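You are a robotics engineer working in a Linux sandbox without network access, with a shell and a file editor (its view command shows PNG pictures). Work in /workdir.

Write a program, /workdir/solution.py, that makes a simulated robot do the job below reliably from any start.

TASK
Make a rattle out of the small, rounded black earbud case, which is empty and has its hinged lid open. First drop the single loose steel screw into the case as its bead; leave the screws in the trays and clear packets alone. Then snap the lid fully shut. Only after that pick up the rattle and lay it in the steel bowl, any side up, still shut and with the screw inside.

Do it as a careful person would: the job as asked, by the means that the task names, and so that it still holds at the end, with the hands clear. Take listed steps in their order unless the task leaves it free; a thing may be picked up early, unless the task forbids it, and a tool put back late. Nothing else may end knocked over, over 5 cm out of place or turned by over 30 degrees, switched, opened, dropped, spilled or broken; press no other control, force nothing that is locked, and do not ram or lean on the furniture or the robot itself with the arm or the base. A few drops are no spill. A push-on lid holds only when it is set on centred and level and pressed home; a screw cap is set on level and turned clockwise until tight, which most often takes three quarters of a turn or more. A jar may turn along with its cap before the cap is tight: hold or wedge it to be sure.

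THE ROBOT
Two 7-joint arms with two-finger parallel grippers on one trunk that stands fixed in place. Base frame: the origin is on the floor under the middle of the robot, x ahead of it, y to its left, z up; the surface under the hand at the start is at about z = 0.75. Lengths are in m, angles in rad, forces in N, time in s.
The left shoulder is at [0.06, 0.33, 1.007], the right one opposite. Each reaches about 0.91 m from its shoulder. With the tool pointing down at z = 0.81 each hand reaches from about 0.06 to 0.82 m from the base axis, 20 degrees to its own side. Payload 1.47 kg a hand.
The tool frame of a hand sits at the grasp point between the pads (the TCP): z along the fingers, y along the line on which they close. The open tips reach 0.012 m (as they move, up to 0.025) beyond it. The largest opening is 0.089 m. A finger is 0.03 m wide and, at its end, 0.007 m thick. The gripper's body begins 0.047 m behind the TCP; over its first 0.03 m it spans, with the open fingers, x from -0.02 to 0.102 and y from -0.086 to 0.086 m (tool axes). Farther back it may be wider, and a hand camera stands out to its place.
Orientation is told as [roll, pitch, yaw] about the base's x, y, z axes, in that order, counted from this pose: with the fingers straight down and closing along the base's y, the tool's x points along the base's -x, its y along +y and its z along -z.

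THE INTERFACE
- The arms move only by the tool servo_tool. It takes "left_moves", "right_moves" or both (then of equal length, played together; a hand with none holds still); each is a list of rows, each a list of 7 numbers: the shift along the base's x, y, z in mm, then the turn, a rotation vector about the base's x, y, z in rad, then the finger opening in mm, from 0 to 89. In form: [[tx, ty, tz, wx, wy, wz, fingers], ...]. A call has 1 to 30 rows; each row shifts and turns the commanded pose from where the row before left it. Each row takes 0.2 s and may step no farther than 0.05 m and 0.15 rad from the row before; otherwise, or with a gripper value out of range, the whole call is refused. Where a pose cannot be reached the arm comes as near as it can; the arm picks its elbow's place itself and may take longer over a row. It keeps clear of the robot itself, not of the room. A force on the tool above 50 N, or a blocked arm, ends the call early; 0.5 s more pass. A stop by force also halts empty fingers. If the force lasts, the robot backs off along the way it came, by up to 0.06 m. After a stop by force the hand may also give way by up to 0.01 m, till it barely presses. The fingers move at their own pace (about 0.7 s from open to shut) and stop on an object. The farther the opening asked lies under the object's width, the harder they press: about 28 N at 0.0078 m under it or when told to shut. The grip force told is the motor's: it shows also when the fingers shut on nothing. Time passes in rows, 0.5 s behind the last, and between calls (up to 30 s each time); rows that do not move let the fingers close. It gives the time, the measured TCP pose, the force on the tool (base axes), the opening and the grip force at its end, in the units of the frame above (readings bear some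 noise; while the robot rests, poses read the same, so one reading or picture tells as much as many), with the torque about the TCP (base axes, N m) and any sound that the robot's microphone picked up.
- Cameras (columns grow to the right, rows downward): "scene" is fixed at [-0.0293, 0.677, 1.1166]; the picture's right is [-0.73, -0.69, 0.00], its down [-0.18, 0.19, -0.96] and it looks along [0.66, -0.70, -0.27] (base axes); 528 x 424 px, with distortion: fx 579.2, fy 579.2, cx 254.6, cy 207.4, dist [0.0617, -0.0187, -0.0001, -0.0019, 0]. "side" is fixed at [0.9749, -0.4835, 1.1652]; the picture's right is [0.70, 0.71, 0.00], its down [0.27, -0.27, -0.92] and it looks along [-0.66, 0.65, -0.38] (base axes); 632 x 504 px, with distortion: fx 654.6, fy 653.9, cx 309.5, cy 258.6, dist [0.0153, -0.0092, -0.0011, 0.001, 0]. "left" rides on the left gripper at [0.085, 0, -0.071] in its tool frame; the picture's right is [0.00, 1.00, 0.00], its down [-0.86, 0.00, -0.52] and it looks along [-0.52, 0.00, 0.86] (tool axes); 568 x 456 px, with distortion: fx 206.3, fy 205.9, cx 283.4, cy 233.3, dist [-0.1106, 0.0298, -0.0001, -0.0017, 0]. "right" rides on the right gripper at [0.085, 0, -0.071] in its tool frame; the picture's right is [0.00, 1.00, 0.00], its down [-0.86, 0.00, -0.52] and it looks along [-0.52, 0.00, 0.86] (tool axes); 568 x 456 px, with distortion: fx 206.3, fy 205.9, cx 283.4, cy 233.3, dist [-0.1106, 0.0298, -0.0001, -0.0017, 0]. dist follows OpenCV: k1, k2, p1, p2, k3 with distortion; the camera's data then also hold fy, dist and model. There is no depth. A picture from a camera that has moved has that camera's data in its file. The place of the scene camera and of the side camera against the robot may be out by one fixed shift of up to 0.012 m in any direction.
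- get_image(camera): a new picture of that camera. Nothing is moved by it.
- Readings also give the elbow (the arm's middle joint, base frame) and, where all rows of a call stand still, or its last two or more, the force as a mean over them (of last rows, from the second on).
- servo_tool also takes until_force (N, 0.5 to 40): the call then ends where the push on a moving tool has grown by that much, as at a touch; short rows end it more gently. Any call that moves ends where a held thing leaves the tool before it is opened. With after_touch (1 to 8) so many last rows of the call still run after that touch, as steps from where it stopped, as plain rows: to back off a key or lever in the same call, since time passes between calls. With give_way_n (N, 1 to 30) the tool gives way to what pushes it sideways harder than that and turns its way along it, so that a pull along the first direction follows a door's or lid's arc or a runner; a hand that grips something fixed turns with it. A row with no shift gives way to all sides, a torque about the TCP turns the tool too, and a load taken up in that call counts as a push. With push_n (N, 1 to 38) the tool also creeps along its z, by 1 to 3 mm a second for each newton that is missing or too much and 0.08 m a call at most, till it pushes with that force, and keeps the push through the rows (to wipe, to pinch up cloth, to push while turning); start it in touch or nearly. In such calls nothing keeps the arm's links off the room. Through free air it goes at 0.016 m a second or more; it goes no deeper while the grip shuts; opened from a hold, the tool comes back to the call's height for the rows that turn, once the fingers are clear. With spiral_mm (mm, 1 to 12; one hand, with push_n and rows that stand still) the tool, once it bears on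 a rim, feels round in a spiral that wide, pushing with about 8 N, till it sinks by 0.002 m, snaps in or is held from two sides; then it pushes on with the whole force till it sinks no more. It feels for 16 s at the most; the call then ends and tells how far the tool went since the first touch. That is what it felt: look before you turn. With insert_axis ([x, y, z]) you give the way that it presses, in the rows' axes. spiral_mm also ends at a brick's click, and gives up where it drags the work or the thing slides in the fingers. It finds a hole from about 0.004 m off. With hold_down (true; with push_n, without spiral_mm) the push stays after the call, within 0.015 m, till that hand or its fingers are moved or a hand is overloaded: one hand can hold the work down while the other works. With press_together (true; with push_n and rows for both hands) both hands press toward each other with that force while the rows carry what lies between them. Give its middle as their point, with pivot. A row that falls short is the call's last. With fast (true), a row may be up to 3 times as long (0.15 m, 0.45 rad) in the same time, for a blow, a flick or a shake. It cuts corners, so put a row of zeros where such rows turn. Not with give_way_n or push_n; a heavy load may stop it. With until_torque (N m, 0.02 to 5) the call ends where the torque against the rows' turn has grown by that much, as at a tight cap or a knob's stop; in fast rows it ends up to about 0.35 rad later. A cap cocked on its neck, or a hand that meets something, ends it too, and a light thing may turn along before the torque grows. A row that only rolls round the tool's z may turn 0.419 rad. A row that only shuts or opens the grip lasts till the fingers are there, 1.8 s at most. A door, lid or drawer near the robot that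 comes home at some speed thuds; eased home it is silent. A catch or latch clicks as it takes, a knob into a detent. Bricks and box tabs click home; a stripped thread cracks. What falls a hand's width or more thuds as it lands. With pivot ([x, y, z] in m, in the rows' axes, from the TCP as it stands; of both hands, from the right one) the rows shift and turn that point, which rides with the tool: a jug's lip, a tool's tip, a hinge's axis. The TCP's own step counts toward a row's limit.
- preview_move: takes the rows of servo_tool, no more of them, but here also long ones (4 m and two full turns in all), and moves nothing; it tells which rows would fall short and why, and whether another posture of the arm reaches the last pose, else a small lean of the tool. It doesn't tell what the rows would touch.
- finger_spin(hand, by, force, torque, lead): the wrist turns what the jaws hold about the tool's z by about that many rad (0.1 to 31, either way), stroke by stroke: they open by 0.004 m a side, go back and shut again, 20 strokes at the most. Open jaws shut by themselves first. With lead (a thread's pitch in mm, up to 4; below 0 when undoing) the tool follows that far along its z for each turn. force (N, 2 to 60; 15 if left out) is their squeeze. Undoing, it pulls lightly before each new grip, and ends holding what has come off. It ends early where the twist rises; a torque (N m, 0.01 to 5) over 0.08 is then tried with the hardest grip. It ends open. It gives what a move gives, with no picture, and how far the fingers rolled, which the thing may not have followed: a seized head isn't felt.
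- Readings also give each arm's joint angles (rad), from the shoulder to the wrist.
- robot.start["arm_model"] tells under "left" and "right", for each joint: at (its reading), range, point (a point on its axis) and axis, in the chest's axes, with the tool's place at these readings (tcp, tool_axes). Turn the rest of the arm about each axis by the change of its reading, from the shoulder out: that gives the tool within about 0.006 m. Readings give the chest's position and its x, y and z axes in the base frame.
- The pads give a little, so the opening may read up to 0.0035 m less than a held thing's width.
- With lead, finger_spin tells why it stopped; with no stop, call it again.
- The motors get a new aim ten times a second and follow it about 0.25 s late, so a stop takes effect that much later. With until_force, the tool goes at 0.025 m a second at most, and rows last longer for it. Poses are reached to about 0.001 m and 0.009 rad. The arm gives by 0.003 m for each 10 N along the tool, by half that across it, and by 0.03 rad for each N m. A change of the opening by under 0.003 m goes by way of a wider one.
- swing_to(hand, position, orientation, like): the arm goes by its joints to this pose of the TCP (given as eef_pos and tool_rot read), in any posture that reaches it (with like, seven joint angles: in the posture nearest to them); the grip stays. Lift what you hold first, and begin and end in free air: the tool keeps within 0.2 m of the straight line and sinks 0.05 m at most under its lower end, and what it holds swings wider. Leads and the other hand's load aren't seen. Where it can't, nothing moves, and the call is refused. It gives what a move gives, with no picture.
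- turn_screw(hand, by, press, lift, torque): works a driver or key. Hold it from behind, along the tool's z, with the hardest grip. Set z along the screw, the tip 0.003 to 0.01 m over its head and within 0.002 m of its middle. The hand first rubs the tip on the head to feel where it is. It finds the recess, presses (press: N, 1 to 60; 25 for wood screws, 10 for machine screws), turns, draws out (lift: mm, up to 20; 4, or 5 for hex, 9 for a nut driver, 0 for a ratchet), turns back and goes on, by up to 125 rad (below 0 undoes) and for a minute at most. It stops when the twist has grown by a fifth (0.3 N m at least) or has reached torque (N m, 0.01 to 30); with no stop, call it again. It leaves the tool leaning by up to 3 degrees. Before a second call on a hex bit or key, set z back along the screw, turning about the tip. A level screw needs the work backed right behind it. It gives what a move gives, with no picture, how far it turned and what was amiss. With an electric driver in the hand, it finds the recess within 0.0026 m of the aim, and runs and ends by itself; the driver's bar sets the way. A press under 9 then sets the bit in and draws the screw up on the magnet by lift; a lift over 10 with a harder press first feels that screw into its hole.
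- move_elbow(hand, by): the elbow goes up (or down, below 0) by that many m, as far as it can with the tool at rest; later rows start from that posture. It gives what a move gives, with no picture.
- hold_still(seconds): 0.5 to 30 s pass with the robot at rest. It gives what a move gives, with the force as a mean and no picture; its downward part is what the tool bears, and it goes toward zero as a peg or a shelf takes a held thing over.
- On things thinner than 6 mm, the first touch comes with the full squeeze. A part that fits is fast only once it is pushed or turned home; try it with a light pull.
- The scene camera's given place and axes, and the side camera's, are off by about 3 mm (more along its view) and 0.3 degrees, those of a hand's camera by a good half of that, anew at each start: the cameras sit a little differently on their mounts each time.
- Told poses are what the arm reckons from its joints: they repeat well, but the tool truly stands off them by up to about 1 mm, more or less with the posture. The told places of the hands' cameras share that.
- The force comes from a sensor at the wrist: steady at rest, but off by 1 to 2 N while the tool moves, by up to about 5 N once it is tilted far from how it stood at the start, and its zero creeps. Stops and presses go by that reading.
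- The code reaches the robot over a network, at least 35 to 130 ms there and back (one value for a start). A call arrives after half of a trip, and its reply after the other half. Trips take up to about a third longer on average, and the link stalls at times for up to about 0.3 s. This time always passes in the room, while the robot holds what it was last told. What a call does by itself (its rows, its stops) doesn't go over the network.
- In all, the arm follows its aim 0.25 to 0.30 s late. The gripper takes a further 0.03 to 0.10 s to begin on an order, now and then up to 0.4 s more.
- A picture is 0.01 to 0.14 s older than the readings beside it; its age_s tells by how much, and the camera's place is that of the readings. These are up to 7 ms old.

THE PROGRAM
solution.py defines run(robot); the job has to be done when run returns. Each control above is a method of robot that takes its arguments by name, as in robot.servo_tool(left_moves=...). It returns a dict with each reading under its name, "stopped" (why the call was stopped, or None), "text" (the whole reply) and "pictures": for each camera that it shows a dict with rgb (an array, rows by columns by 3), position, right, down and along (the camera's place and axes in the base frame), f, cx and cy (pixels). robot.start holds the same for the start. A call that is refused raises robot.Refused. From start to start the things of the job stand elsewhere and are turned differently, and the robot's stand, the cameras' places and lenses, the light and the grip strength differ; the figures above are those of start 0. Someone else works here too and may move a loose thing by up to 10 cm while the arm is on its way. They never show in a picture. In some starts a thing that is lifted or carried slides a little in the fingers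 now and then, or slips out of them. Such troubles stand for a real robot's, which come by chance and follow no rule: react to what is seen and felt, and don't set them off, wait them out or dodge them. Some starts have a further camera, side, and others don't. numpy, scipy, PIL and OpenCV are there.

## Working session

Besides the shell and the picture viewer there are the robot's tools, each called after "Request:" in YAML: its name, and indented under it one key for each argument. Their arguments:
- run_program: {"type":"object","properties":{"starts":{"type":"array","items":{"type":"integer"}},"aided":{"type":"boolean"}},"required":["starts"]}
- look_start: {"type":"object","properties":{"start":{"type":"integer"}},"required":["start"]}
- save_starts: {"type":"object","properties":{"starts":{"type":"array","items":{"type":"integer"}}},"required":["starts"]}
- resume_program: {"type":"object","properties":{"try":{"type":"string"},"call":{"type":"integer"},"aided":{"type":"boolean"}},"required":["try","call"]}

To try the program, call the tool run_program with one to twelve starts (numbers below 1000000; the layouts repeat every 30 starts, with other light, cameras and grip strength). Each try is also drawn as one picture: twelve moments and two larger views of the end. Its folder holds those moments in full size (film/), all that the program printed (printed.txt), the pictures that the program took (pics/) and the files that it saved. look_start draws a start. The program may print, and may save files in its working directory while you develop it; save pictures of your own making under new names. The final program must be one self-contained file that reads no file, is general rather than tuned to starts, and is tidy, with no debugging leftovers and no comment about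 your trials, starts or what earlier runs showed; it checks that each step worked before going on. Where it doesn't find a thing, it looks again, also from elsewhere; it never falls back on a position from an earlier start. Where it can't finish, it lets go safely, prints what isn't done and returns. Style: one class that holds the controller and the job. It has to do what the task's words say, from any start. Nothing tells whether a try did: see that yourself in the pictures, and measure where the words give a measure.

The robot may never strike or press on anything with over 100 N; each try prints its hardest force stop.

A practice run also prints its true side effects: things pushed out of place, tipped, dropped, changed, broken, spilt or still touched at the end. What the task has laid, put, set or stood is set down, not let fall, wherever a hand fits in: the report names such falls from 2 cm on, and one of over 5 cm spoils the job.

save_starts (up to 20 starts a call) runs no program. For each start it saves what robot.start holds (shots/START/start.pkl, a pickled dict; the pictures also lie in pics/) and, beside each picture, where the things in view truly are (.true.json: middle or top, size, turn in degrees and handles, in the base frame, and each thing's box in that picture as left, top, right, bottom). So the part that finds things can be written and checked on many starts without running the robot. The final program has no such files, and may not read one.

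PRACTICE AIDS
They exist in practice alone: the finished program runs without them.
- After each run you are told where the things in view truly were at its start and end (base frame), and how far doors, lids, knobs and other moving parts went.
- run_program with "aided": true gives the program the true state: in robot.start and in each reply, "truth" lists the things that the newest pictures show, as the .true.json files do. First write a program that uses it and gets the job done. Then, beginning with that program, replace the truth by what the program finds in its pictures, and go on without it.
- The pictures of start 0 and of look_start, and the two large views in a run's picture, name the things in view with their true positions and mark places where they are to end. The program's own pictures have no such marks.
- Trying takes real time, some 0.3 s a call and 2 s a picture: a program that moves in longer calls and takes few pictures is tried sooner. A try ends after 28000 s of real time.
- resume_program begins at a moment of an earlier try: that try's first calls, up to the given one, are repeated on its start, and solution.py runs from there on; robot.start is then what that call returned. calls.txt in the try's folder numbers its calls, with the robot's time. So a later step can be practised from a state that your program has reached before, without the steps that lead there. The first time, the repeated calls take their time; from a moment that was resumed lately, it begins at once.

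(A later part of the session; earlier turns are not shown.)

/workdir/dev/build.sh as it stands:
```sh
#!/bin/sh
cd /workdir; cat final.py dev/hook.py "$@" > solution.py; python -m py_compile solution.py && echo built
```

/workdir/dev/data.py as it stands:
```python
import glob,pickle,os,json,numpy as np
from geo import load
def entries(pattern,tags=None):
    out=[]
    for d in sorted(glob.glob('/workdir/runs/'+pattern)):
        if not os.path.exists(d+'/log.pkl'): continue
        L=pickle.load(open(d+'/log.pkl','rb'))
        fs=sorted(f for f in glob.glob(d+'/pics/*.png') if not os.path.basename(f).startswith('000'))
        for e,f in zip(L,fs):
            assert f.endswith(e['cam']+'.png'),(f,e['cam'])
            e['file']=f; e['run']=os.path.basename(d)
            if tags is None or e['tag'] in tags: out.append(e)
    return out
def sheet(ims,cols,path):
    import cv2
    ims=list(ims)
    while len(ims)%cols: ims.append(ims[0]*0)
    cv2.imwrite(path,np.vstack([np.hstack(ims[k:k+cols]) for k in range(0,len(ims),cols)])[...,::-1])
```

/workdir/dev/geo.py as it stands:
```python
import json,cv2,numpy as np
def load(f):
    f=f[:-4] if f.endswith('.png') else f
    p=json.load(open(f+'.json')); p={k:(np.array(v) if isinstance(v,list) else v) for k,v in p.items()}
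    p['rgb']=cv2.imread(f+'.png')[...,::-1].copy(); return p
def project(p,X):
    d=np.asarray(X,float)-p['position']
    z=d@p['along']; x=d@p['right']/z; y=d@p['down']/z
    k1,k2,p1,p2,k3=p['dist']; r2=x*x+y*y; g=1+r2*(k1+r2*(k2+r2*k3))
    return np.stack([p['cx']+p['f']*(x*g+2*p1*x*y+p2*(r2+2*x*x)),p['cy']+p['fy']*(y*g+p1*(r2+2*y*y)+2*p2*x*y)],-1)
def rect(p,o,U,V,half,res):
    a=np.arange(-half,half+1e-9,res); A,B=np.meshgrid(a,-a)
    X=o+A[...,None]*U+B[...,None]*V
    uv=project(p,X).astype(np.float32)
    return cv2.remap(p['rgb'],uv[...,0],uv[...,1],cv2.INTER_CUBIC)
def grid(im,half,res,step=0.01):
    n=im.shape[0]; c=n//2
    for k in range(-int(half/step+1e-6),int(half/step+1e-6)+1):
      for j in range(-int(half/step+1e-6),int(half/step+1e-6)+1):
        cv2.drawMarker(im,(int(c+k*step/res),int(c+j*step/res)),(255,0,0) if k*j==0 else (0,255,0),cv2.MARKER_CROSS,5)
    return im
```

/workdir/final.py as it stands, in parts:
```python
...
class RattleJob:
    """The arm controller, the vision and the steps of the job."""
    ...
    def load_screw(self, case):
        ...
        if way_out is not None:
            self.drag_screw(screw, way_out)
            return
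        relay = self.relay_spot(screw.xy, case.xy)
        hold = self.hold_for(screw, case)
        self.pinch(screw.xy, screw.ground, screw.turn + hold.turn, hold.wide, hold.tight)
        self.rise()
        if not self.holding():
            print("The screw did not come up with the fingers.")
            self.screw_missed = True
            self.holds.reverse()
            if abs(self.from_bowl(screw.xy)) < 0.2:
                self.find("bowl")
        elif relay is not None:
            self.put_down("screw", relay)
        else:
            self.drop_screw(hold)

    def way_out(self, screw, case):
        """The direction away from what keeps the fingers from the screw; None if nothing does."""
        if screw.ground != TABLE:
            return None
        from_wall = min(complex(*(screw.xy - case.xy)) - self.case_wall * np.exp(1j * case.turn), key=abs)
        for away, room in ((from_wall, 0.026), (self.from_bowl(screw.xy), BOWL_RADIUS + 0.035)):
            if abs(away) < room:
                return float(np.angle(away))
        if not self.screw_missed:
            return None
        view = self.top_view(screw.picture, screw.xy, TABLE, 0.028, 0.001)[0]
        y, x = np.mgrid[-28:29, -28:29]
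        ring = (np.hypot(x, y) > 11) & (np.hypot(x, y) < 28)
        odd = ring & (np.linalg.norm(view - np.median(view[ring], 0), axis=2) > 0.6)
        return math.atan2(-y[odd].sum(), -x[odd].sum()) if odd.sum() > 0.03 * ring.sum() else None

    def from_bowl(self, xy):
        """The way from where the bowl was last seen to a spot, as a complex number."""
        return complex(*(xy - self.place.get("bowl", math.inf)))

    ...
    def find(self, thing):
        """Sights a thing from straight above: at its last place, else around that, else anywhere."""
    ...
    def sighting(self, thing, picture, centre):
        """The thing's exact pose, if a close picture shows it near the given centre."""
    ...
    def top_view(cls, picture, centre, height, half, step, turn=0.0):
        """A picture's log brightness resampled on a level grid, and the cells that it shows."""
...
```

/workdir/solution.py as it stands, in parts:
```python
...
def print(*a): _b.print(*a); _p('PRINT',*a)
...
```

```bash
cd /workdir && awk '/RES put 29/{f=1} /RES put 31/{f=0} f' runs/033_start41/log.txt | grep -vE "PIC|look>|ONCASE|SIGHT case" | sed 's/J \[[^]]*\]//' | cut -c1-200
```

```text
RES put 29 90 rim 28 rel yaw 179 bowl [0.506, 0.234, 0.773] -17.0
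   SIGHT screw [0.4399 0.1752] 40 score 28.19  ERR [-0.1 -0.8] 1
RES hold 27
75 116.1 r load_screw>pinch>move [0.4398, 0.1761, 0.8545] [-0.01, 0.002, -0.871] F [-0.5, -0.1, 0.3] gap 0.0262  
76 117.1 r load_screw>pinch>move [0.4401, 0.1747, 0.8307] [0.005, -0.002, -0.873] F [-0.6, 0.3, -0.1] gap 0.0262  
77 121.6 r load_screw>pinch>touch_down>move [0.4402, 0.1751, 0.7782] [-0.002, 0.0, -0.873] F [-0.1, -0.1, 0.0] gap 0.0262  ['stopped in row 20 (right hand): the force on the tool changed by as much as
78 122.3 r load_screw>pinch>move [0.4402, 0.1754, 0.7772] [-0.002, 0.0, -0.873] F [-0.6, -0.3, 0.4] gap 0.0262  
79 123.3 r load_screw>pinch>grip [0.4401, 0.1754, 0.7773] [-0.002, 0.0, -0.873] F [-0.5, -0.4, 0.7] gap 0.0163  
80 124.4 r load_screw>rise>move [0.4409, 0.1759, 0.7907] [0.009, 0.0, -0.873] F [0.7, 0.2, 1.8] gap 0.0144  ['stopped in row 3 (right hand): the held thing left the tool; the commanded pose is now the
81 125.3 r load_screw>rise>move [0.4387, 0.1745, 0.8536] [-0.005, 0.0, -0.873] F [-0.4, -0.3, -0.2] gap 0.0144  
PRINT The screw did not come up with the fingers.
82 126.4 r use_hand_at>use>park>move [0.4388, 0.1753, 0.899] [-0.005, 0.0, -0.873] F [-0.6, 0.0, -0.3] gap 0.0144  
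83 131.0 r use_hand_at>use>park>move [0.3614, -0.4215, 1.0] [-0.003, -0.002, 2.85] F [-0.5, 0.1, 0.1] gap 0.0144  
   SIGHT bowl [0.512  0.2365] 0 score 0.61  ERR [5.  1.5] 17
   SIGHT bowl [0.508  0.2345] 0 score 0.61  ERR [ 1.  -0.5] 17
   SIGHT bowl [0.507  0.2355] 0 score 0.63  ERR [-0.   0.5] 17
   SIGHT bowl [0.509  0.2365] 0 score 0.61  ERR [2.  1.5] 17
   SIGHT screw [0.4419 0.1772] 40 score 28.19  ERR [0.9 0.2] 1
94 146.4 l find_for_trip>use>park>move [0.3613, 0.2085, 0.9] [0.004, 0.001, 2.756] F [0.0, 0.3, 0.1] gap 0.0  
95 148.5 l find_for_trip>use>park>move [0.3601, 0.4201, 1.0003] [0.002, 0.0, -2.852] F [0.3, -0.1, -0.2] gap 0.0  
   SIGHT screw [0.4409 0.1757] 40 score 28.96  ERR [-0.1 -1.3] 1
RES drag
98 154.2 r drag_screw>drag_screw>pinch>move [0.4325, 0.1682, 0.8554] [0.005, 0.002, -2.409] F [-0.3, -0.1, 0.2] gap 0.0262  
99 154.9 r drag_screw>drag_screw>pinch>move [0.4325, 0.1688, 0.8315] [-0.002, 0.002, -2.408] F [-0.5, 0.0, 0.2] gap 0.0262  
100 159.8 r drag_screw>pinch>touch_down>move [0.433, 0.1677, 0.7754] [-0.003, -0.007, -2.409] F [-0.6, -0.2, 0.7] gap 0.0262  ['stopped in row 21 (right hand): the force on the tool changed by as much
101 160.5 r drag_screw>drag_screw>pinch>move [0.4329, 0.1687, 0.7753] [-0.002, 0.003, -2.409] F [0.1, -0.3, 1.9] gap 0.0262  
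102 161.5 r drag_screw>drag_screw>pinch>grip [0.433, 0.1689, 0.7755] [-0.002, 0.003, -2.409] F [-0.2, -1.1, 2.6] gap 0.0051  
103 163.3 r load_screw>drag_screw>drag_screw>move [0.4137, 0.1511, 0.7785] [0.007, -0.003, -2.409] F [-0.5, -0.2, 0.3] gap 0.0051  
104 164.3 r drag_screw>drag_screw>let_go>grip [0.4136, 0.1512, 0.7784] [0.007, -0.003, -2.409] F [-0.1, 0.1, 0.1] gap 0.0269  
105 166.1 r drag_screw>let_go>rise>move [0.4139, 0.1511, 0.8553] [-0.004, 0.002, -2.408] F [-0.5, 0.0, 0.3] gap 0.0269  
   SIGHT screw [0.4237 0.1566] 45 score 28.97  ERR [ 0.7 -1.4] 0
   SIGHT screw [0.4232 0.1571] 45 score 27.82  ERR [ 0.2 -0.9] 0
RES hold 20
112 173.7 r load_screw>pinch>move [0.423, 0.1572, 0.8551] [-0.003, -0.004, -2.361] F [-0.5, 0.1, 0.5] gap 0.0198  
113 174.6 r load_screw>pinch>move [0.423, 0.1569, 0.8307] [-0.002, 0.007, -2.36] F [-0.6, 0.0, 0.0] gap 0.0198  
114 179.2 r load_screw>pinch>touch_down>move [0.4236, 0.1572, 0.7755] [0.005, -0.002, -2.36] F [-0.3, 0.0, 1.0] gap 0.0198  ['stopped in row 20 (right hand): the force on the tool changed by as much a
115 180.0 r load_screw>pinch>move [0.4237, 0.1572, 0.7755] [-0.003, 0.0, -2.36] F [-0.3, -0.4, 2.3] gap 0.0198  
116 181.0 r load_screw>pinch>grip [0.4237, 0.1566, 0.7751] [-0.002, -0.001, -2.362] F [0.1, -1.9, 3.4] gap 0.0061  
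117 182.1 r load_screw>rise>move [0.4224, 0.1559, 0.79] [-0.003, -0.003, -2.361] F [0.8, -0.6, 0.8] gap 0.0  ['stopped in row 3 (right hand): the held thing left the tool; the commanded pose is now th
118 183.1 r load_screw>rise>move [0.4224, 0.156, 0.8552] [-0.003, 0.002, -2.36] F [-0.5, -0.2, 0.2] gap 0.0  
PRINT The screw did not come up with the fingers.
119 184.1 r use_hand_at>use>park>move [0.4222, 0.157, 0.8998] [0.006, -0.002, -2.358] F [-0.3, 0.0, 0.5] gap 0.0  
120 188.1 r use_hand_at>use>park>move [0.3593, -0.4199, 1.0004] [-0.007, -0.005, 2.85] F [-0.5, 0.0, -0.1] gap 0.0  
   SIGHT bowl [0.506  0.2355] 0 score 0.62  ERR [-1.   0.5] 17
   SIGHT screw [0.4242 0.1576] 45 score 31.14  ERR [1.2 0.6] -2
127 198.4 l find_for_trip>use>park>move [0.346, 0.1932, 0.8997] [0.005, -0.002, 2.693] F [-0.3, 0.5, -0.3] gap 0.0  
128 200.6 l find_for_trip>use>park>move [0.3608, 0.4204, 1.0002] [-0.002, -0.003, -2.847] F [0.3, 0.2, -0.4] gap 0.0  
   SIGHT screw [0.4227 0.1566] 45 score 28.67  ERR [-0.3 -0.4] -2
RES hold 27
131 207.7 r load_screw>pinch>move [0.4218, 0.157, 0.8551] [-0.005, 0.003, -0.78] F [-0.2, -0.2, 0.0] gap 0.0269  
132 208.6 r load_screw>pinch>move [0.4229, 0.1558, 0.8307] [0.002, 0.002, -0.782] F [-0.3, -0.2, 0.2] gap 0.0269  
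133 213.2 r load_screw>pinch>touch_down>move [0.4231, 0.1563, 0.7753] [0.002, -0.007, -0.782] F [-0.3, 0.0, 1.0] gap 0.0269  ['stopped in row 21 (right hand): the force on the tool changed by as much 
134 214.0 r load_screw>pinch>move [0.4234, 0.1567, 0.7752] [-0.004, 0.002, -0.782] F [-0.6, -0.5, 3.9] gap 0.0269  
135 215.0 r load_screw>pinch>grip [0.423, 0.1565, 0.7754] [0.0, 0.002, -0.782] F [0.4, 1.2, 2.7] gap 0.0179  
136 216.8 r load_screw>rise>move [0.4229, 0.1564, 0.8542] [-0.004, 0.002, -0.784] F [-0.4, 0.0, -0.1] gap 0.0179  
RES held; bowl [0.507, 0.235, 0.773] -17.0
139 219.0 r load_screw>drop_screw>move [0.4378, 0.1764, 0.8539] [-0.002, 0.0, -1.653] F [-0.5, -0.3, -0.3] gap 0.0179  
140 222.8 r load_screw>drop_screw>move [0.4372, 0.1768, 0.7792] [-0.002, 0.0, -1.651] F [-0.6, -0.6, 0.1] gap 0.0179  
141 223.8 r load_screw>drop_screw>let_go>grip [0.4374, 0.1767, 0.7792] [-0.002, 0.0, -1.653] F [-0.3, -0.8, 0.4] gap 0.0218  
142 225.6 r drop_screw>let_go>rise>move [0.437, 0.1769, 0.8545] [0.001, -0.002, -1.656] F [-0.8, -0.5, -0.2] gap 0.0218  
```

```bash
cd /workdir && python - <<'E'
s=open('final.py').read()
def rep(a,b):
    global s
    assert s.count(a)==1,(s.count(a),a)
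    s=s.replace(a,b)
rep('''            print("The screw did not come up with the fingers.")
            self.screw_missed = True
            self.holds.reverse()
            if abs(self.from_bowl(screw.xy)) < 0.2:
                self.find("bowl")
''','''            self.note_miss(screw)
''')
rep('''    def way_out(self, screw, case):''','''    def note_miss(self, screw):
        """Changes the hold, and looks whether a nearby bowl has come into the fingers' way."""
        print("The screw did not come up with the fingers.")
        self.screw_missed = True
        self.holds.reverse()
        if abs(self.from_bowl(screw.xy)) < 0.2:
            self.find("bowl")

    def way_out(self, screw, case):''')
open('final.py','w').write(s)
E
python -m py_compile final.py && awk 'length>120' final.py; python -m pyflakes final.py 2>/dev/null; diff dev/final_v5.py final.py; cp final.py dev/final_v6.py; cp final.py solution.py; cmp final.py solution.py && echo installed; python -c "
print([(4020+31*k,(4020+31*k)%30) for k in range(10)]); print([(5020+31*k,(5020+31*k)%30) for k in range(10)]); print([(6020+31*k,(6020+31*k)%30) for k in range(10)])"
```

```text
41a42,44
> # The bowl, to the middle of its rim.
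> BOWL_RADIUS = 0.0585
> 
86c89,90
<         self.bowl_shape = [(BOWL_RIM, self.outline(-59.5, 59.5, 59.5, 59.5, 59.5))]
---
>         rim = BOWL_RADIUS * 1000
>         self.bowl_shape = [(BOWL_RIM, self.outline(-rim, rim, rim, rim, rim))]
145,147c149
<             print("The screw did not come up with the fingers.")
<             self.screw_missed = True
<             self.holds.reverse()
---
>             self.note_miss(screw)
152a155,162
>     def note_miss(self, screw):
>         """Changes the hold, and looks whether a nearby bowl has come into the fingers' way."""
>         print("The screw did not come up with the fingers.")
>         self.screw_missed = True
>         self.holds.reverse()
>         if abs(self.from_bowl(screw.xy)) < 0.2:
>             self.find("bowl")
> 
158,159c168,170
<         if abs(from_wall) < 0.026:
<             return float(np.angle(from_wall))
---
>         for away, room in ((from_wall, 0.026), (self.from_bowl(screw.xy), BOWL_RADIUS + 0.035)):
>             if abs(away) < room:
>                 return float(np.angle(away))
167a179,182
>     def from_bowl(self, xy):
>         """The way from where the bowl was last seen to a spot, as a complex number."""
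>         return complex(*(xy - self.place.get("bowl", math.inf)))
> 
192c207
<         self.move(xy, ground + FINGERTIP + 0.04)
---
>         self.move(xy, BOWL_RIM + FINGERTIP + 0.010)
installed
[(4020, 0), (4051, 1), (4082, 2), (4113, 3), (4144, 4), (4175, 5), (4206, 6), (4237, 7), (4268, 8), (4299, 9)]
[(5020, 10), (5051, 11), (5082, 12), (5113, 13), (5144, 14), (5175, 15), (5206, 16), (5237, 17), (5268, 18), (5299, 19)]
[(6020, 20), (6051, 21), (6082, 22), (6113, 23), (6144, 24), (6175, 25), (6206, 26), (6237, 27), (6268, 28), (6299, 29)]
```

Request:
run_program:
  starts: [6020,6051,6082,6113,6144,6175,6206,6237,6268,6299]

```text
start 6020: the program ran to its end; ended at 126 s after 68 calls; force stops 0; side effects: none; picture: runs/034_start6020/film.png
truly, at the start (base frame, m): screw middle [0.574, 0.039, 0.752], turned 132.0 degrees; earbud case middle [0.599, -0.117, 0.76], turned -42.0 degrees; earbud case lid middle [0.62, -0.094, 0.789], turned to 100.0 degrees (shut 0.0, open 100.0); steel bowl middle [0.495, 0.221, 0.773], turned 4.0 degrees; blanking plate middle [0.654, 0.024, 0.768], turned 180.0 degrees; blanking plate middle [0.718, 0.035, 0.782], turned -97.0 degrees; blanking plate middle [0.703, 0.027, 0.766], turned 37.0 degrees; jute sacking middle [0.724, -0.344, 0.76], its own corners [[0.522, -0.115, 0.753], [0.619, -0.646, 0.752], [0.949, -0.586, 0.754], [0.846, -0.077, 0.754]], 70% lying open; black phone middle [0.699, -0.149, 0.759], turned -71.0 degrees; blanking plate middle [0.706, 0.0, 0.765], turned -180.0 degrees; green bottle cap middle [0.691, -0.038, 0.762], turned -90.0 degrees; blanking plate middle [0.742, 0.039, 0.764], turned -97.0 degrees; fennel sachet middle [0.705, -0.039, 0.754], its own corners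 [[0.664, -0.004, 0.754], [0.664, -0.074, 0.754], [0.745, -0.074, 0.754], [0.745, -0.004, 0.754]], 100% lying open; blanking plate middle [0.776, 0.011, 0.774], turned 152.0 degrees; socket insert middle [0.771, 0.022, 0.76], turned 7.0 degrees; small oil bottle middle [0.803, -0.104, 0.765], turned 111.0 degrees
truly, at the end (base frame, m): screw middle [0.503, 0.211, 0.765], turned -164.0 degrees; earbud case middle [0.496, 0.222, 0.764], turned 107.0 degrees; earbud case lid middle [0.497, 0.222, 0.779], turned to 0.0 degrees (shut 0.0, open 100.0); steel bowl middle [0.495, 0.221, 0.773], turned 4.0 degrees; jute sacking middle [0.723, -0.344, 0.76], its own corners [[0.521, -0.113, 0.753], [0.619, -0.646, 0.752], [0.949, -0.586, 0.754], [0.846, -0.077, 0.754]], 70% lying open; clear wrapper middle [0.734, 0.425, 0.754], its own corners [[0.763, 0.368, 0.752], [0.78, 0.467, 0.752], [0.71, 0.483, 0.755], [0.685, 0.386, 0.752]], 98% lying open
truly, parts that move: earbud case lid turns from 0 (shut) to 100 (open) degrees: 100 at the start, -0 to 100 on the way, 0 at the end; piano switch rocker turns from 0 (shut) to 10 (open) degrees: 0 at the start, 0 to 0 on the way, 0 at the end
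The rattle lies shut in the bowl.

start 6051: the program ran to its end; ended at 127 s after 72 calls; force stops 0; side effects: none; picture: runs/034_start6051/film.png
truly, at the start (base frame, m): screw middle [0.391, -0.136, 0.752], turned 41.0 degrees; earbud case middle [0.499, -0.117, 0.76], turned -42.0 degrees; earbud case lid middle [0.52, -0.094, 0.789], turned to 100.0 degrees (shut 0.0, open 100.0); steel bowl middle [0.424, 0.299, 0.773], turned 180.0 degrees; blanking plate middle [0.554, 0.024, 0.768], turned 180.0 degrees; blanking plate middle [0.618, 0.035, 0.782], turned -97.0 degrees; blanking plate middle [0.603, 0.027, 0.766], turned 37.0 degrees; blanking plate middle [0.606, 0.0, 0.765], turned -180.0 degrees; black phone middle [0.599, -0.149, 0.759], turned -71.0 degrees; blanking plate middle [0.642, 0.039, 0.764], turned -97.0 degrees; green bottle cap middle [0.591, -0.038, 0.762], turned -90.0 degrees; fennel sachet middle [0.605, -0.039, 0.754], its own corners [[0.564, -0.004, 0.754], [0.564, -0.074, 0.754], [0.645, -0.074, 0.754], [0.645, -0.004, 0.754]], 100% lying open; blanking plate middle [0.676, 0.011, 0.774], turned 152.0 degrees; socket insert middle [0.671, 0.022, 0.76], turned 7.0 degrees; jute sacking middle [0.624, -0.344, 0.76], its own corners [[0.422, -0.115, 0.753], [0.519, -0.646, 0.752], [0.849, -0.586, 0.754], [0.746, -0.077, 0.754]], 70% lying open; piano switch rocker middle [0.729, 0.223, 0.771], turned to 0.0 degrees (shut 0.0, open 10.0)
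truly, at the end (base frame, m): screw middle [0.429, 0.286, 0.765], turned 177.0 degrees; earbud case middle [0.423, 0.3, 0.764], turned 101.0 degrees; earbud case lid middle [0.424, 0.3, 0.778], turned to -0.0 degrees (shut 0.0, open 100.0); steel bowl middle [0.424, 0.299, 0.773], turned 180.0 degrees; jute sacking middle [0.623, -0.344, 0.76], its own corners [[0.42, -0.113, 0.753], [0.519, -0.646, 0.752], [0.849, -0.586, 0.754], [0.746, -0.077, 0.754]], 70% lying open; clear wrapper middle [0.634, 0.425, 0.754], its own corners [[0.663, 0.368, 0.752], [0.68, 0.467, 0.752], [0.61, 0.483, 0.755], [0.585, 0.386, 0.752]], 98% lying open; black phone middle [0.6, -0.15, 0.759], turned -70.0 degrees
truly, parts that move: earbud case lid turns from 0 (shut) to 100 (open) degrees: 100 at the start, -0 to 100 on the way, -0 at the end; piano switch rocker turns from 0 (shut) to 10 (open) degrees: 0 at the start, 0 to 0 on the way, 0 at the end
The rattle lies shut in the bowl.

start 6082: the program ran to its end; ended at 138 s after 72 calls; force stops 0; side effects: none; picture: runs/034_start6082/film.png
truly, at the start (base frame, m): screw middle [0.561, 0.021, 0.752], turned 179.0 degrees; earbud case middle [0.599, -0.116, 0.76], turned -42.0 degrees; earbud case lid middle [0.62, -0.094, 0.789], turned to 100.0 degrees (shut 0.0, open 100.0); steel bowl middle [0.479, 0.311, 0.773], turned 64.0 degrees; jute sacking middle [0.724, -0.344, 0.76], its own corners [[0.522, -0.115, 0.753], [0.619, -0.646, 0.752], [0.949, -0.586, 0.754], [0.846, -0.076, 0.754]], 70% lying open; black phone middle [0.699, -0.149, 0.759], turned -71.0 degrees; green bottle cap middle [0.691, -0.038, 0.762], turned -90.0 degrees; fennel sachet middle [0.705, -0.039, 0.754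], its own corners [[0.664, -0.004, 0.754], [0.664, -0.074, 0.754], [0.745, -0.074, 0.754], [0.745, -0.004, 0.754]], 100% lying open; small oil bottle middle [0.803, -0.103, 0.765], turned 111.0 degrees; blanking plate middle [0.706, 0.0, 0.765], turned -180.0 degrees; blanking plate middle [0.654, 0.024, 0.768], turned 180.0 degrees; oil bottle cap middle [0.824, -0.095, 0.766], turned 111.0 degrees; blanking plate middle [0.703, 0.027, 0.766], turned 37.0 degrees; blanking plate middle [0.718, 0.035, 0.782], turned -97.0 degrees
truly, at the end (base frame, m): screw middle [0.482, 0.306, 0.765], turned -156.0 degrees; earbud case middle [0.478, 0.311, 0.764], turned 105.0 degrees; earbud case lid middle [0.479, 0.312, 0.778], turned to -0.0 degrees (shut 0.0, open 100.0); steel bowl middle [0.479, 0.311, 0.773], turned 64.0 degrees; jute sacking middle [0.724, -0.344, 0.76], its own corners [[0.521, -0.113, 0.753], [0.619, -0.646, 0.752], [0.949, -0.586, 0.754], [0.846, -0.076, 0.754]], 70% lying open
truly, parts that move: earbud case lid turns from 0 (shut) to 100 (open) degrees: 100 at the start, -0 to 100 on the way, -0 at the end; piano switch rocker turns from 0 (shut) to 10 (open) degrees: 0 at the start, 0 to 0 on the way, 0 at the end
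The rattle lies shut in the bowl.

start 6113: the program ran to its end; ended at 129 s after 72 calls; force stops 0; side effects: none; picture: runs/034_start6113/film.png
truly, at the start (base frame, m): screw middle [0.364, 0.206, 0.752], turned 84.0 degrees; earbud case middle [0.499, -0.067, 0.76], turned -42.0 degrees; earbud case lid middle [0.52, -0.044, 0.789], turned to 100.0 degrees (shut 0.0, open 100.0); steel bowl middle [0.509, 0.224, 0.773], turned -22.0 degrees; black phone middle [0.599, -0.099, 0.759], turned -71.0 degrees; blanking plate middle [0.554, 0.074, 0.768], turned 180.0 degrees; blanking plate middle [0.618, 0.085, 0.782], turned -97.0 degrees; blanking plate middle [0.603, 0.077, 0.766], turned 37.0 degrees; jute sacking middle [0.624, -0.294, 0.76], its own corners [[0.422, -0.065, 0.753], [0.519, -0.596, 0.752], [0.849, -0.536, 0.754], [0.746, -0.027, 0.754]], 70% lying open; green bottle cap middle [0.591, 0.012, 0.762], turned -90.0 degrees; blanking plate middle [0.606, 0.05, 0.765], turned -180.0 degrees; fennel sachet middle [0.605, 0.011, 0.754], its own corners [[0.564, 0.046, 0.754], [0.564, -0.024, 0.754], [0.645, -0.024, 0.754], [0.645, 0.046, 0.754]], 100% lying open; blanking plate middle [0.642, 0.089, 0.764], turned -97.0 degrees; small oil bottle middle [0.703, -0.054, 0.765], turned 111.0 degrees; blanking plate middle [0.676, 0.061, 0.774], turned 152.0 degrees; socket insert middle [0.671, 0.072, 0.76], turned 7.0 degrees
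truly, at the end (base frame, m): screw middle [0.512, 0.213, 0.765], turned 179.0 degrees; earbud case middle [0.509, 0.224, 0.764], turned 88.0 degrees; earbud case lid middle [0.51, 0.224, 0.778], turned to -0.0 degrees (shut 0.0, open 100.0); steel bowl middle [0.509, 0.224, 0.773], turned -22.0 degrees; jute sacking middle [0.624, -0.294, 0.76], its own corners [[0.421, -0.063, 0.753], [0.519, -0.596, 0.752], [0.849, -0.536, 0.754], [0.746, -0.027, 0.754]], 70% lying open
truly, parts that move: earbud case lid turns from 0 (shut) to 100 (open) degrees: 100 at the start, -0 to 100 on the way, -0 at the end; piano switch rocker turns from 0 (shut) to 10 (open) degrees: 0 at the start, 0 to 0 on the way, 0 at the end
The rattle lies shut in the bowl.

start 6144: the program ran to its end; ended at 132 s after 76 calls; force stops 0; side effects: none; picture: runs/034_start6144/film.png
truly, at the start (base frame, m): screw middle [0.409, 0.035, 0.752], turned -110.0 degrees; earbud case middle [0.499, -0.117, 0.76], turned -42.0 degrees; earbud case lid middle [0.52, -0.094, 0.789], turned to 100.0 degrees (shut 0.0, open 100.0); steel bowl middle [0.412, 0.298, 0.773], turned -179.0 degrees; black phone middle [0.599, -0.149, 0.759], turned -71.0 degrees; green bottle cap middle [0.591, -0.038, 0.762], turned -90.0 degrees; blanking plate middle [0.554, 0.024, 0.768], turned 180.0 degrees; fennel sachet middle [0.605, -0.039, 0.754], its own corners [[0.564, -0.004, 0.754], [0.564, -0.074, 0.754], [0.645, -0.074, 0.754], [0.645, -0.004, 0.754]], 100% lying open; blanking plate middle [0.606, 0.0, 0.765], turned -180.0 degrees; blanking plate middle [0.618, 0.035, 0.782], turned -97.0 degrees; jute sacking middle [0.624, -0.344, 0.76], its own corners [[0.422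, -0.115, 0.753], [0.519, -0.646, 0.752], [0.849, -0.586, 0.754], [0.746, -0.077, 0.754]], 70% lying open; blanking plate middle [0.603, 0.027, 0.766], turned 37.0 degrees; small oil bottle middle [0.703, -0.104, 0.765], turned 111.0 degrees; blanking plate middle [0.642, 0.039, 0.764], turned -97.0 degrees; blanking plate middle [0.676, 0.011, 0.774], turned 152.0 degrees; oil bottle cap middle [0.724, -0.095, 0.766], turned 111.0 degrees
truly, at the end (base frame, m): screw middle [0.419, 0.227, 0.765], turned 3.0 degrees; earbud case middle [0.419, 0.238, 0.764], turned 94.0 degrees; earbud case lid middle [0.42, 0.238, 0.778], turned to -0.0 degrees (shut 0.0, open 100.0); steel bowl middle [0.419, 0.235, 0.773], turned -179.0 degrees; jute sacking middle [0.624, -0.344, 0.76], its own corners [[0.421, -0.113, 0.753], [0.519, -0.646, 0.752], [0.849, -0.586, 0.754], [0.746, -0.077, 0.754]], 70% lying open; clear wrapper middle [0.634, 0.425, 0.754], its own corners [[0.663, 0.368, 0.752], [0.68, 0.467, 0.752], [0.61, 0.483, 0.755], [0.585, 0.386, 0.752]], 98% lying open; green card scrap middle [0.61, 0.534, 0.753], its own corners [[0.581, 0.55, 0.753], [0.616, 0.501, 0.753], [0.639, 0.518, 0.752], [0.604, 0.566, 0.754]], 100% lying open; black phone middle [0.6, -0.15, 0.759], turned -70.0 degrees
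truly, parts that move: earbud case lid turns from 0 (shut) to 100 (open) degrees: 100 at the start, -0 to 100 on the way, -0 at the end; piano switch rocker turns from 0 (shut) to 10 (open) degrees: 0 at the start, 0 to 0 on the way, 0 at the end
The rattle lies shut in the bowl.

start 6175: the program ran to its end; ended at 136 s after 74 calls; force stops 0; side effects: none; picture: runs/034_start6175/film.png
truly, at the start (base frame, m): screw middle [0.4, 0.044, 0.752], turned -52.0 degrees; earbud case middle [0.549, -0.117, 0.76], turned -42.0 degrees; earbud case lid middle [0.57, -0.094, 0.789], turned to 100.0 degrees (shut 0.0, open 100.0); steel bowl middle [0.458, 0.249, 0.773], turned 10.0 degrees; blanking plate middle [0.604, 0.024, 0.768], turned 180.0 degrees; blanking plate middle [0.668, 0.035, 0.782], turned -97.0 degrees; blanking plate middle [0.653, 0.027, 0.766], turned 37.0 degrees; black phone middle [0.649, -0.149, 0.759], turned -71.0 degrees; blanking plate middle [0.656, 0.0, 0.765], turned -180.0 degrees; green bottle cap middle [0.641, -0.038, 0.762], turned -90.0 degrees; blanking plate middle [0.692, 0.039, 0.764], turned -97.0 degrees; fennel sachet middle [0.655, -0.039, 0.754], its own corners [[0.614, -0.004, 0.754], [0.614, -0.074, 0.754], [0.695, -0.074, 0.754], [0.695, -0.004, 0.754]], 100% lying open; jute sacking middle [0.674, -0.344, 0.76], its own corners [[0.472, -0.115, 0.753], [0.569, -0.646, 0.752], [0.899, -0.586, 0.754], [0.796, -0.077, 0.754]], 70% lying open; blanking plate middle [0.726, 0.011, 0.774], turned 152.0 degrees; socket insert middle [0.721, 0.022, 0.76], turned 7.0 degrees; piano switch rocker middle [0.779, 0.223, 0.771], turned to 0.0 degrees (shut 0.0, open 10.0)
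truly, at the end (base frame, m): screw middle [0.456, 0.236, 0.765], turned 12.0 degrees; earbud case middle [0.457, 0.25, 0.764], turned 97.0 degrees; earbud case lid middle [0.458, 0.25, 0.778], turned to -0.0 degrees (shut 0.0, open 100.0); steel bowl middle [0.458, 0.249, 0.773], turned 10.0 degrees; jute sacking middle [0.673, -0.344, 0.76], its own corners [[0.47, -0.112, 0.753], [0.569, -0.646, 0.752], [0.899, -0.586, 0.754], [0.796, -0.077, 0.754]], 70% lying open; green card scrap middle [0.66, 0.534, 0.753], its own corners [[0.631, 0.55, 0.753], [0.666, 0.501, 0.753], [0.689, 0.518, 0.752], [0.654, 0.566, 0.754]], 100% lying open; clear wrapper middle [0.684, 0.425, 0.754], its own corners [[0.713, 0.368, 0.752], [0.73, 0.467, 0.752], [0.66, 0.483, 0.755], [0.635, 0.386, 0.752]], 98% lying open
truly, parts that move: earbud case lid turns from 0 (shut) to 100 (open) degrees: 100 at the start, -0 to 100 on the way, -0 at the end; piano switch rocker turns from 0 (shut) to 10 (open) degrees: 0 at the start, 0 to 0 on the way, 0 at the end
The rattle lies shut in the bowl.

start 6206: the program ran to its end; ended at 129 s after 72 calls; force stops 0; side effects: none; picture: runs/034_start6206/film.png
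truly, at the start (base frame, m): screw middle [0.54, -0.033, 0.752], turned 125.0 degrees; earbud case middle [0.599, -0.117, 0.76], turned -42.0 degrees; earbud case lid middle [0.62, -0.094, 0.789], turned to 100.0 degrees (shut 0.0, open 100.0); steel bowl middle [0.598, 0.29, 0.773], turned -110.0 degrees; blanking plate middle [0.654, 0.024, 0.768], turned 180.0 degrees; blanking plate middle [0.718, 0.035, 0.782], turned -97.0 degrees; blanking plate middle [0.703, 0.027, 0.766], turned 37.0 degrees; blanking plate middle [0.742, 0.039, 0.764], turned -97.0 degrees; piano switch rocker middle [0.829, 0.223, 0.771], turned to 0.0 degrees (shut 0.0, open 10.0); packed screw middle [0.812, 0.274, 0.755], turned -76.0 degrees; clear switch sleeve middle [0.824, 0.242, 0.761], its own corners [[0.86, 0.191, 0.762], [0.828, 0.306, 0.759], [0.789, 0.296, 0.759], [0.819, 0.179, 0.762]], 83% lying open; wrapped screw packet middle [0.816, 0.274, 0.757], its own corners [[0.834, 0.258, 0.757], [0.825, 0.296, 0.756], [0.797, 0.289, 0.757], [0.807, 0.251, 0.757]], 100% lying open; blanking plate middle [0.706, 0.0, 0.765], turned -180.0 degrees; wrapped piano switch middle [0.829, 0.223, 0.761], turned 105.0 degrees; packed screw middle [0.82, 0.273, 0.755], turned 112.0 degrees; clear wrapper middle [0.734, 0.425, 0.754], its own corners [[0.763, 0.368, 0.752], [0.78, 0.467, 0.752], [0.71, 0.483, 0.755], [0.685, 0.386, 0.752]], 98% lying open
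truly, at the end (base frame, m): earbud case middle [0.598, 0.289, 0.764], turned 91.0 degrees; earbud case lid middle [0.599, 0.289, 0.778], turned to -0.0 degrees (shut 0.0, open 100.0); steel bowl middle [0.598, 0.29, 0.773], turned -110.0 degrees; jute sacking middle [0.724, -0.344, 0.76], its own corners [[0.522, -0.113, 0.753], [0.619, -0.646, 0.752], [0.949, -0.586, 0.754], [0.846, -0.077, 0.754]], 70% lying open; green card scrap middle [0.71, 0.534, 0.753], its own corners [[0.681, 0.55, 0.753], [0.716, 0.501, 0.753], [0.739, 0.518, 0.752], [0.704, 0.566, 0.754]], 100% lying open; clear wrapper middle [0.734, 0.425, 0.754], its own corners [[0.763, 0.368, 0.752], [0.78, 0.467, 0.752], [0.71, 0.483, 0.755], [0.685, 0.386, 0.752]], 98% lying open
truly, parts that move: earbud case lid turns from 0 (shut) to 100 (open) degrees: 100 at the start, -0 to 100 on the way, -0 at the end; piano switch rocker turns from 0 (shut) to 10 (open) degrees: 0 at the start, 0 to 0 on the way, 0 at the end
The rattle lies shut in the bowl.

start 6237: the program ran to its end; ended at 126 s after 68 calls; force stops 0; side effects: none; picture: runs/034_start6237/film.png
truly, at the start (base frame, m): screw middle [0.587, 0.026, 0.752], turned 3.0 degrees; earbud case middle [0.549, -0.067, 0.76], turned -42.0 degrees; earbud case lid middle [0.57, -0.044, 0.789], turned to 100.0 degrees (shut 0.0, open 100.0); steel bowl middle [0.449, 0.124, 0.773], turned 129.0 degrees; blanking plate middle [0.604, 0.074, 0.768], turned 180.0 degrees; blanking plate middle [0.668, 0.085, 0.782], turned -97.0 degrees; blanking plate middle [0.653, 0.077, 0.766], turned 37.0 degrees; blanking plate middle [0.656, 0.05, 0.765], turned -180.0 degrees; green bottle cap middle [0.641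, 0.012, 0.762], turned -90.0 degrees; blanking plate middle [0.692, 0.089, 0.764], turned -97.0 degrees; fennel sachet middle [0.655, 0.011, 0.754], its own corners [[0.614, 0.046, 0.754], [0.614, -0.024, 0.754], [0.695, -0.024, 0.754], [0.695, 0.046, 0.754]], 100% lying open; blanking plate middle [0.726, 0.061, 0.774], turned 152.0 degrees; socket insert middle [0.721, 0.072, 0.76], turned 7.0 degrees; jute sacking middle [0.674, -0.294, 0.76], its own corners [[0.472, -0.065, 0.753], [0.569, -0.596, 0.752], [0.899, -0.536, 0.754], [0.796, -0.027, 0.754]], 70% lying open; black phone middle [0.649, -0.099, 0.759], turned -71.0 degrees; piano switch rocker middle [0.779, 0.273, 0.771], turned to 0.0 degrees (shut 0.0, open 10.0)
truly, at the end (base frame, m): screw middle [0.453, 0.119, 0.765], turned 16.0 degrees; earbud case middle [0.449, 0.125, 0.764], turned 117.0 degrees; earbud case lid middle [0.45, 0.125, 0.778], turned to -0.0 degrees (shut 0.0, open 100.0); steel bowl middle [0.449, 0.124, 0.773], turned 129.0 degrees; clear wrapper middle [0.684, 0.475, 0.754], its own corners [[0.713, 0.418, 0.752], [0.73, 0.517, 0.752], [0.66, 0.533, 0.755], [0.635, 0.436, 0.752]], 98% lying open; jute sacking middle [0.674, -0.294, 0.76], its own corners [[0.471, -0.062, 0.753], [0.569, -0.596, 0.752], [0.899, -0.536, 0.754], [0.796, -0.027, 0.754]], 70% lying open; green card scrap middle [0.66, 0.584, 0.753], its own corners [[0.631, 0.6, 0.753], [0.666, 0.551, 0.753], [0.689, 0.568, 0.752], [0.654, 0.616, 0.754]], 100% lying open
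truly, parts that move: earbud case lid turns from 0 (shut) to 100 (open) degrees: 100 at the start, -0 to 100 on the way, -0 at the end; piano switch rocker turns from 0 (shut) to 10 (open) degrees: 0 at the start, 0 to 0 on the way, 0 at the end
The rattle lies shut in the bowl.

start 6268: the program ran to its end; ended at 132 s after 74 calls; force stops 0; side effects: none; picture: runs/034_start6268/film.png
truly, at the start (base frame, m): screw middle [0.522, 0.189, 0.752], turned 36.0 degrees; earbud case middle [0.499, -0.117, 0.76], turned -42.0 degrees; earbud case lid middle [0.52, -0.094, 0.789], turned to 100.0 degrees (shut 0.0, open 100.0); steel bowl middle [0.506, 0.3, 0.773], turned -99.0 degrees; black phone middle [0.599, -0.149, 0.759], turned -71.0 degrees; blanking plate middle [0.554, 0.024, 0.768], turned 180.0 degrees; green bottle cap middle [0.591, -0.038, 0.762], turned -90.0 degrees; jute sacking middle [0.624, -0.344, 0.76], its own corners [[0.422, -0.115, 0.753], [0.519, -0.646, 0.752], [0.849, -0.586, 0.754], [0.746, -0.077, 0.754]], 70% lying open; blanking plate middle [0.618, 0.035, 0.782], turned -97.0 degrees; fennel sachet middle [0.605, -0.039, 0.754], its own corners [[0.564, -0.004, 0.754], [0.564, -0.074, 0.754], [0.645, -0.074, 0.754], [0.645, -0.004, 0.754]], 100% lying open; blanking plate middle [0.603, 0.027, 0.766], turned 37.0 degrees; blanking plate middle [0.606, 0.0, 0.765], turned -180.0 degrees; blanking plate middle [0.642, 0.039, 0.764], turned -97.0 degrees; small oil bottle middle [0.703, -0.104, 0.765], turned 111.0 degrees; oil bottle cap middle [0.724, -0.095, 0.766], turned 111.0 degrees; blanking plate middle [0.676, 0.011, 0.774], turned 152.0 degrees
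truly, at the end (base frame, m): screw middle [0.509, 0.293, 0.765], turned -177.0 degrees; earbud case middle [0.506, 0.301, 0.764], turned 89.0 degrees; earbud case lid middle [0.507, 0.301, 0.778], turned to -0.0 degrees (shut 0.0, open 100.0); steel bowl middle [0.506, 0.3, 0.773], turned -99.0 degrees; jute sacking middle [0.624, -0.344, 0.76], its own corners [[0.421, -0.113, 0.753], [0.519, -0.646, 0.752], [0.849, -0.586, 0.754], [0.746, -0.077, 0.754]], 70% lying open; clear wrapper middle [0.634, 0.425, 0.754], its own corners [[0.663, 0.368, 0.752], [0.68, 0.467, 0.752], [0.61, 0.483, 0.755], [0.585, 0.386, 0.752]], 98% lying open; green card scrap middle [0.61, 0.534, 0.753], its own corners [[0.581, 0.55, 0.753], [0.616, 0.501, 0.753], [0.639, 0.518, 0.752], [0.604, 0.566, 0.754]], 100% lying open; black phone middle [0.601, -0.15, 0.759], turned -70.0 degrees
truly, parts that move: earbud case lid turns from 0 (shut) to 100 (open) degrees: 100 at the start, -0 to 100 on the way, -0 at the end; piano switch rocker turns from 0 (shut) to 10 (open) degrees: 0 at the start, 0 to 0 on the way, 0 at the end
The rattle lies shut in the bowl.

start 6299: the program ran to its end; ended at 129 s after 68 calls; force stops 0; side effects: none; picture: runs/034_start6299/film.png
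truly, at the start (base frame, m): screw middle [0.467, 0.059, 0.752], turned -114.0 degrees; earbud case middle [0.499, -0.167, 0.76], turned -42.0 degrees; earbud case lid middle [0.52, -0.144, 0.789], turned to 100.0 degrees (shut 0.0, open 100.0); steel bowl middle [0.498, 0.156, 0.773], turned 17.0 degrees; blanking plate middle [0.554, -0.026, 0.768], turned 180.0 degrees; black phone middle [0.599, -0.199, 0.759], turned -71.0 degrees; jute sacking middle [0.624, -0.394, 0.76], its own corners [[0.422, -0.165, 0.753], [0.518, -0.696, 0.752], [0.849, -0.636, 0.754], [0.746, -0.127, 0.754]], 70% lying open; blanking plate middle [0.618, -0.015, 0.782], turned -97.0 degrees; blanking plate middle [0.603, -0.023, 0.766], turned 37.0 degrees; blanking plate middle [0.606, -0.05, 0.765], turned -180.0 degrees; blanking plate middle [0.642, -0.011, 0.764], turned -97.0 degrees; green bottle cap middle [0.591, -0.088, 0.762], turned -90.0 degrees; piano switch rocker middle [0.729, 0.173, 0.771], turned to 0.0 degrees (shut 0.0, open 10.0); fennel sachet middle [0.605, -0.089, 0.754], its own corners [[0.564, -0.054, 0.754], [0.564, -0.124, 0.754], [0.645, -0.124, 0.754], [0.645, -0.054, 0.754]], 100% lying open; clear switch sleeve middle [0.724, 0.192, 0.761], its own corners [[0.76, 0.141, 0.762], [0.728, 0.256, 0.759], [0.689, 0.246, 0.759], [0.719, 0.129, 0.762]], 83% lying open; wrapped piano switch middle [0.729, 0.173, 0.761], turned 105.0 degrees
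truly, at the end (base frame, m): screw middle [0.495, 0.146, 0.765], turned 0.0 degrees; earbud case middle [0.497, 0.155, 0.764], turned 90.0 degrees; earbud case lid middle [0.498, 0.155, 0.778], turned to -0.0 degrees (shut 0.0, open 100.0); steel bowl middle [0.498, 0.156, 0.773], turned 17.0 degrees; jute sacking middle [0.624, -0.394, 0.76], its own corners [[0.421, -0.163, 0.753], [0.518, -0.696, 0.752], [0.849, -0.636, 0.754], [0.746, -0.127, 0.754]], 70% lying open; green card scrap middle [0.61, 0.484, 0.753], its own corners [[0.581, 0.5, 0.753], [0.616, 0.451, 0.753], [0.639, 0.468, 0.752], [0.604, 0.516, 0.754]], 100% lying open; clear wrapper middle [0.634, 0.375, 0.754], its own corners [[0.663, 0.318, 0.752], [0.68, 0.417, 0.752], [0.61, 0.433, 0.755], [0.585, 0.336, 0.752]], 98% lying open; black phone middle [0.6, -0.2, 0.759], turned -70.0 degrees; clear wrapper middle [0.698, 0.561, 0.755], its own corners [[0.652, 0.536, 0.752], [0.726, 0.518, 0.764], [0.745, 0.582, 0.752], [0.667, 0.605, 0.754]], 95% lying open
truly, parts that move: earbud case lid turns from 0 (shut) to 100 (open) degrees: 100 at the start, -0 to 100 on the way, -0 at the end; piano switch rocker turns from 0 (shut) to 10 (open) degrees: 0 at the start, 0 to 0 on the way, 0 at the end
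The rattle lies shut in the bowl.
```

```bash
cd /workdir && cmp final.py solution.py && echo same
cat > dev/inside.py <<'E'
import sys,glob; sys.path[:0]=['/workdir','/workdir/dev']
import numpy as np, types, cv2
from geo import load
from data import sheet
import final
R=types.SimpleNamespace(start={'left_finger_gap':0,'right_finger_gap':0})
J=final.RattleJob(R); J.screw_inside=True
ims=[]
for d in sorted(glob.glob('runs/'+sys.argv[1])):
    fs=[f for f in sorted(glob.glob(d+'/pics/*.png')) if '000_' not in f]
    seen=[]
    for f in fs[4:]:
        p=load(f); s=J.sighting('case',p,p['position'][:2])
        if s: seen.append(s)
    op=[s for s in seen if s.open]; sh=[s for s in seen if not s.open]
    col=[]
    for s in (op[0],op[-1],sh[0],sh[-1]):
        v=J.top_view(s.picture,s.xy,0.767,(0.036,0.03),0.0004,s.turn)[0]
        col.append(np.uint8(np.clip((np.exp(v)-20)/255,0,1)**0.7*255)[::-1].copy())
    cv2.putText(col[0],d.split('start')[-1],(2,14),0,0.5,(255,255,0),1)
    ims.append(np.vstack(col))
sheet(ims,min(len(ims),10),'dev/inside.png')
E
python dev/inside.py '034_*'
```

```text
same
```

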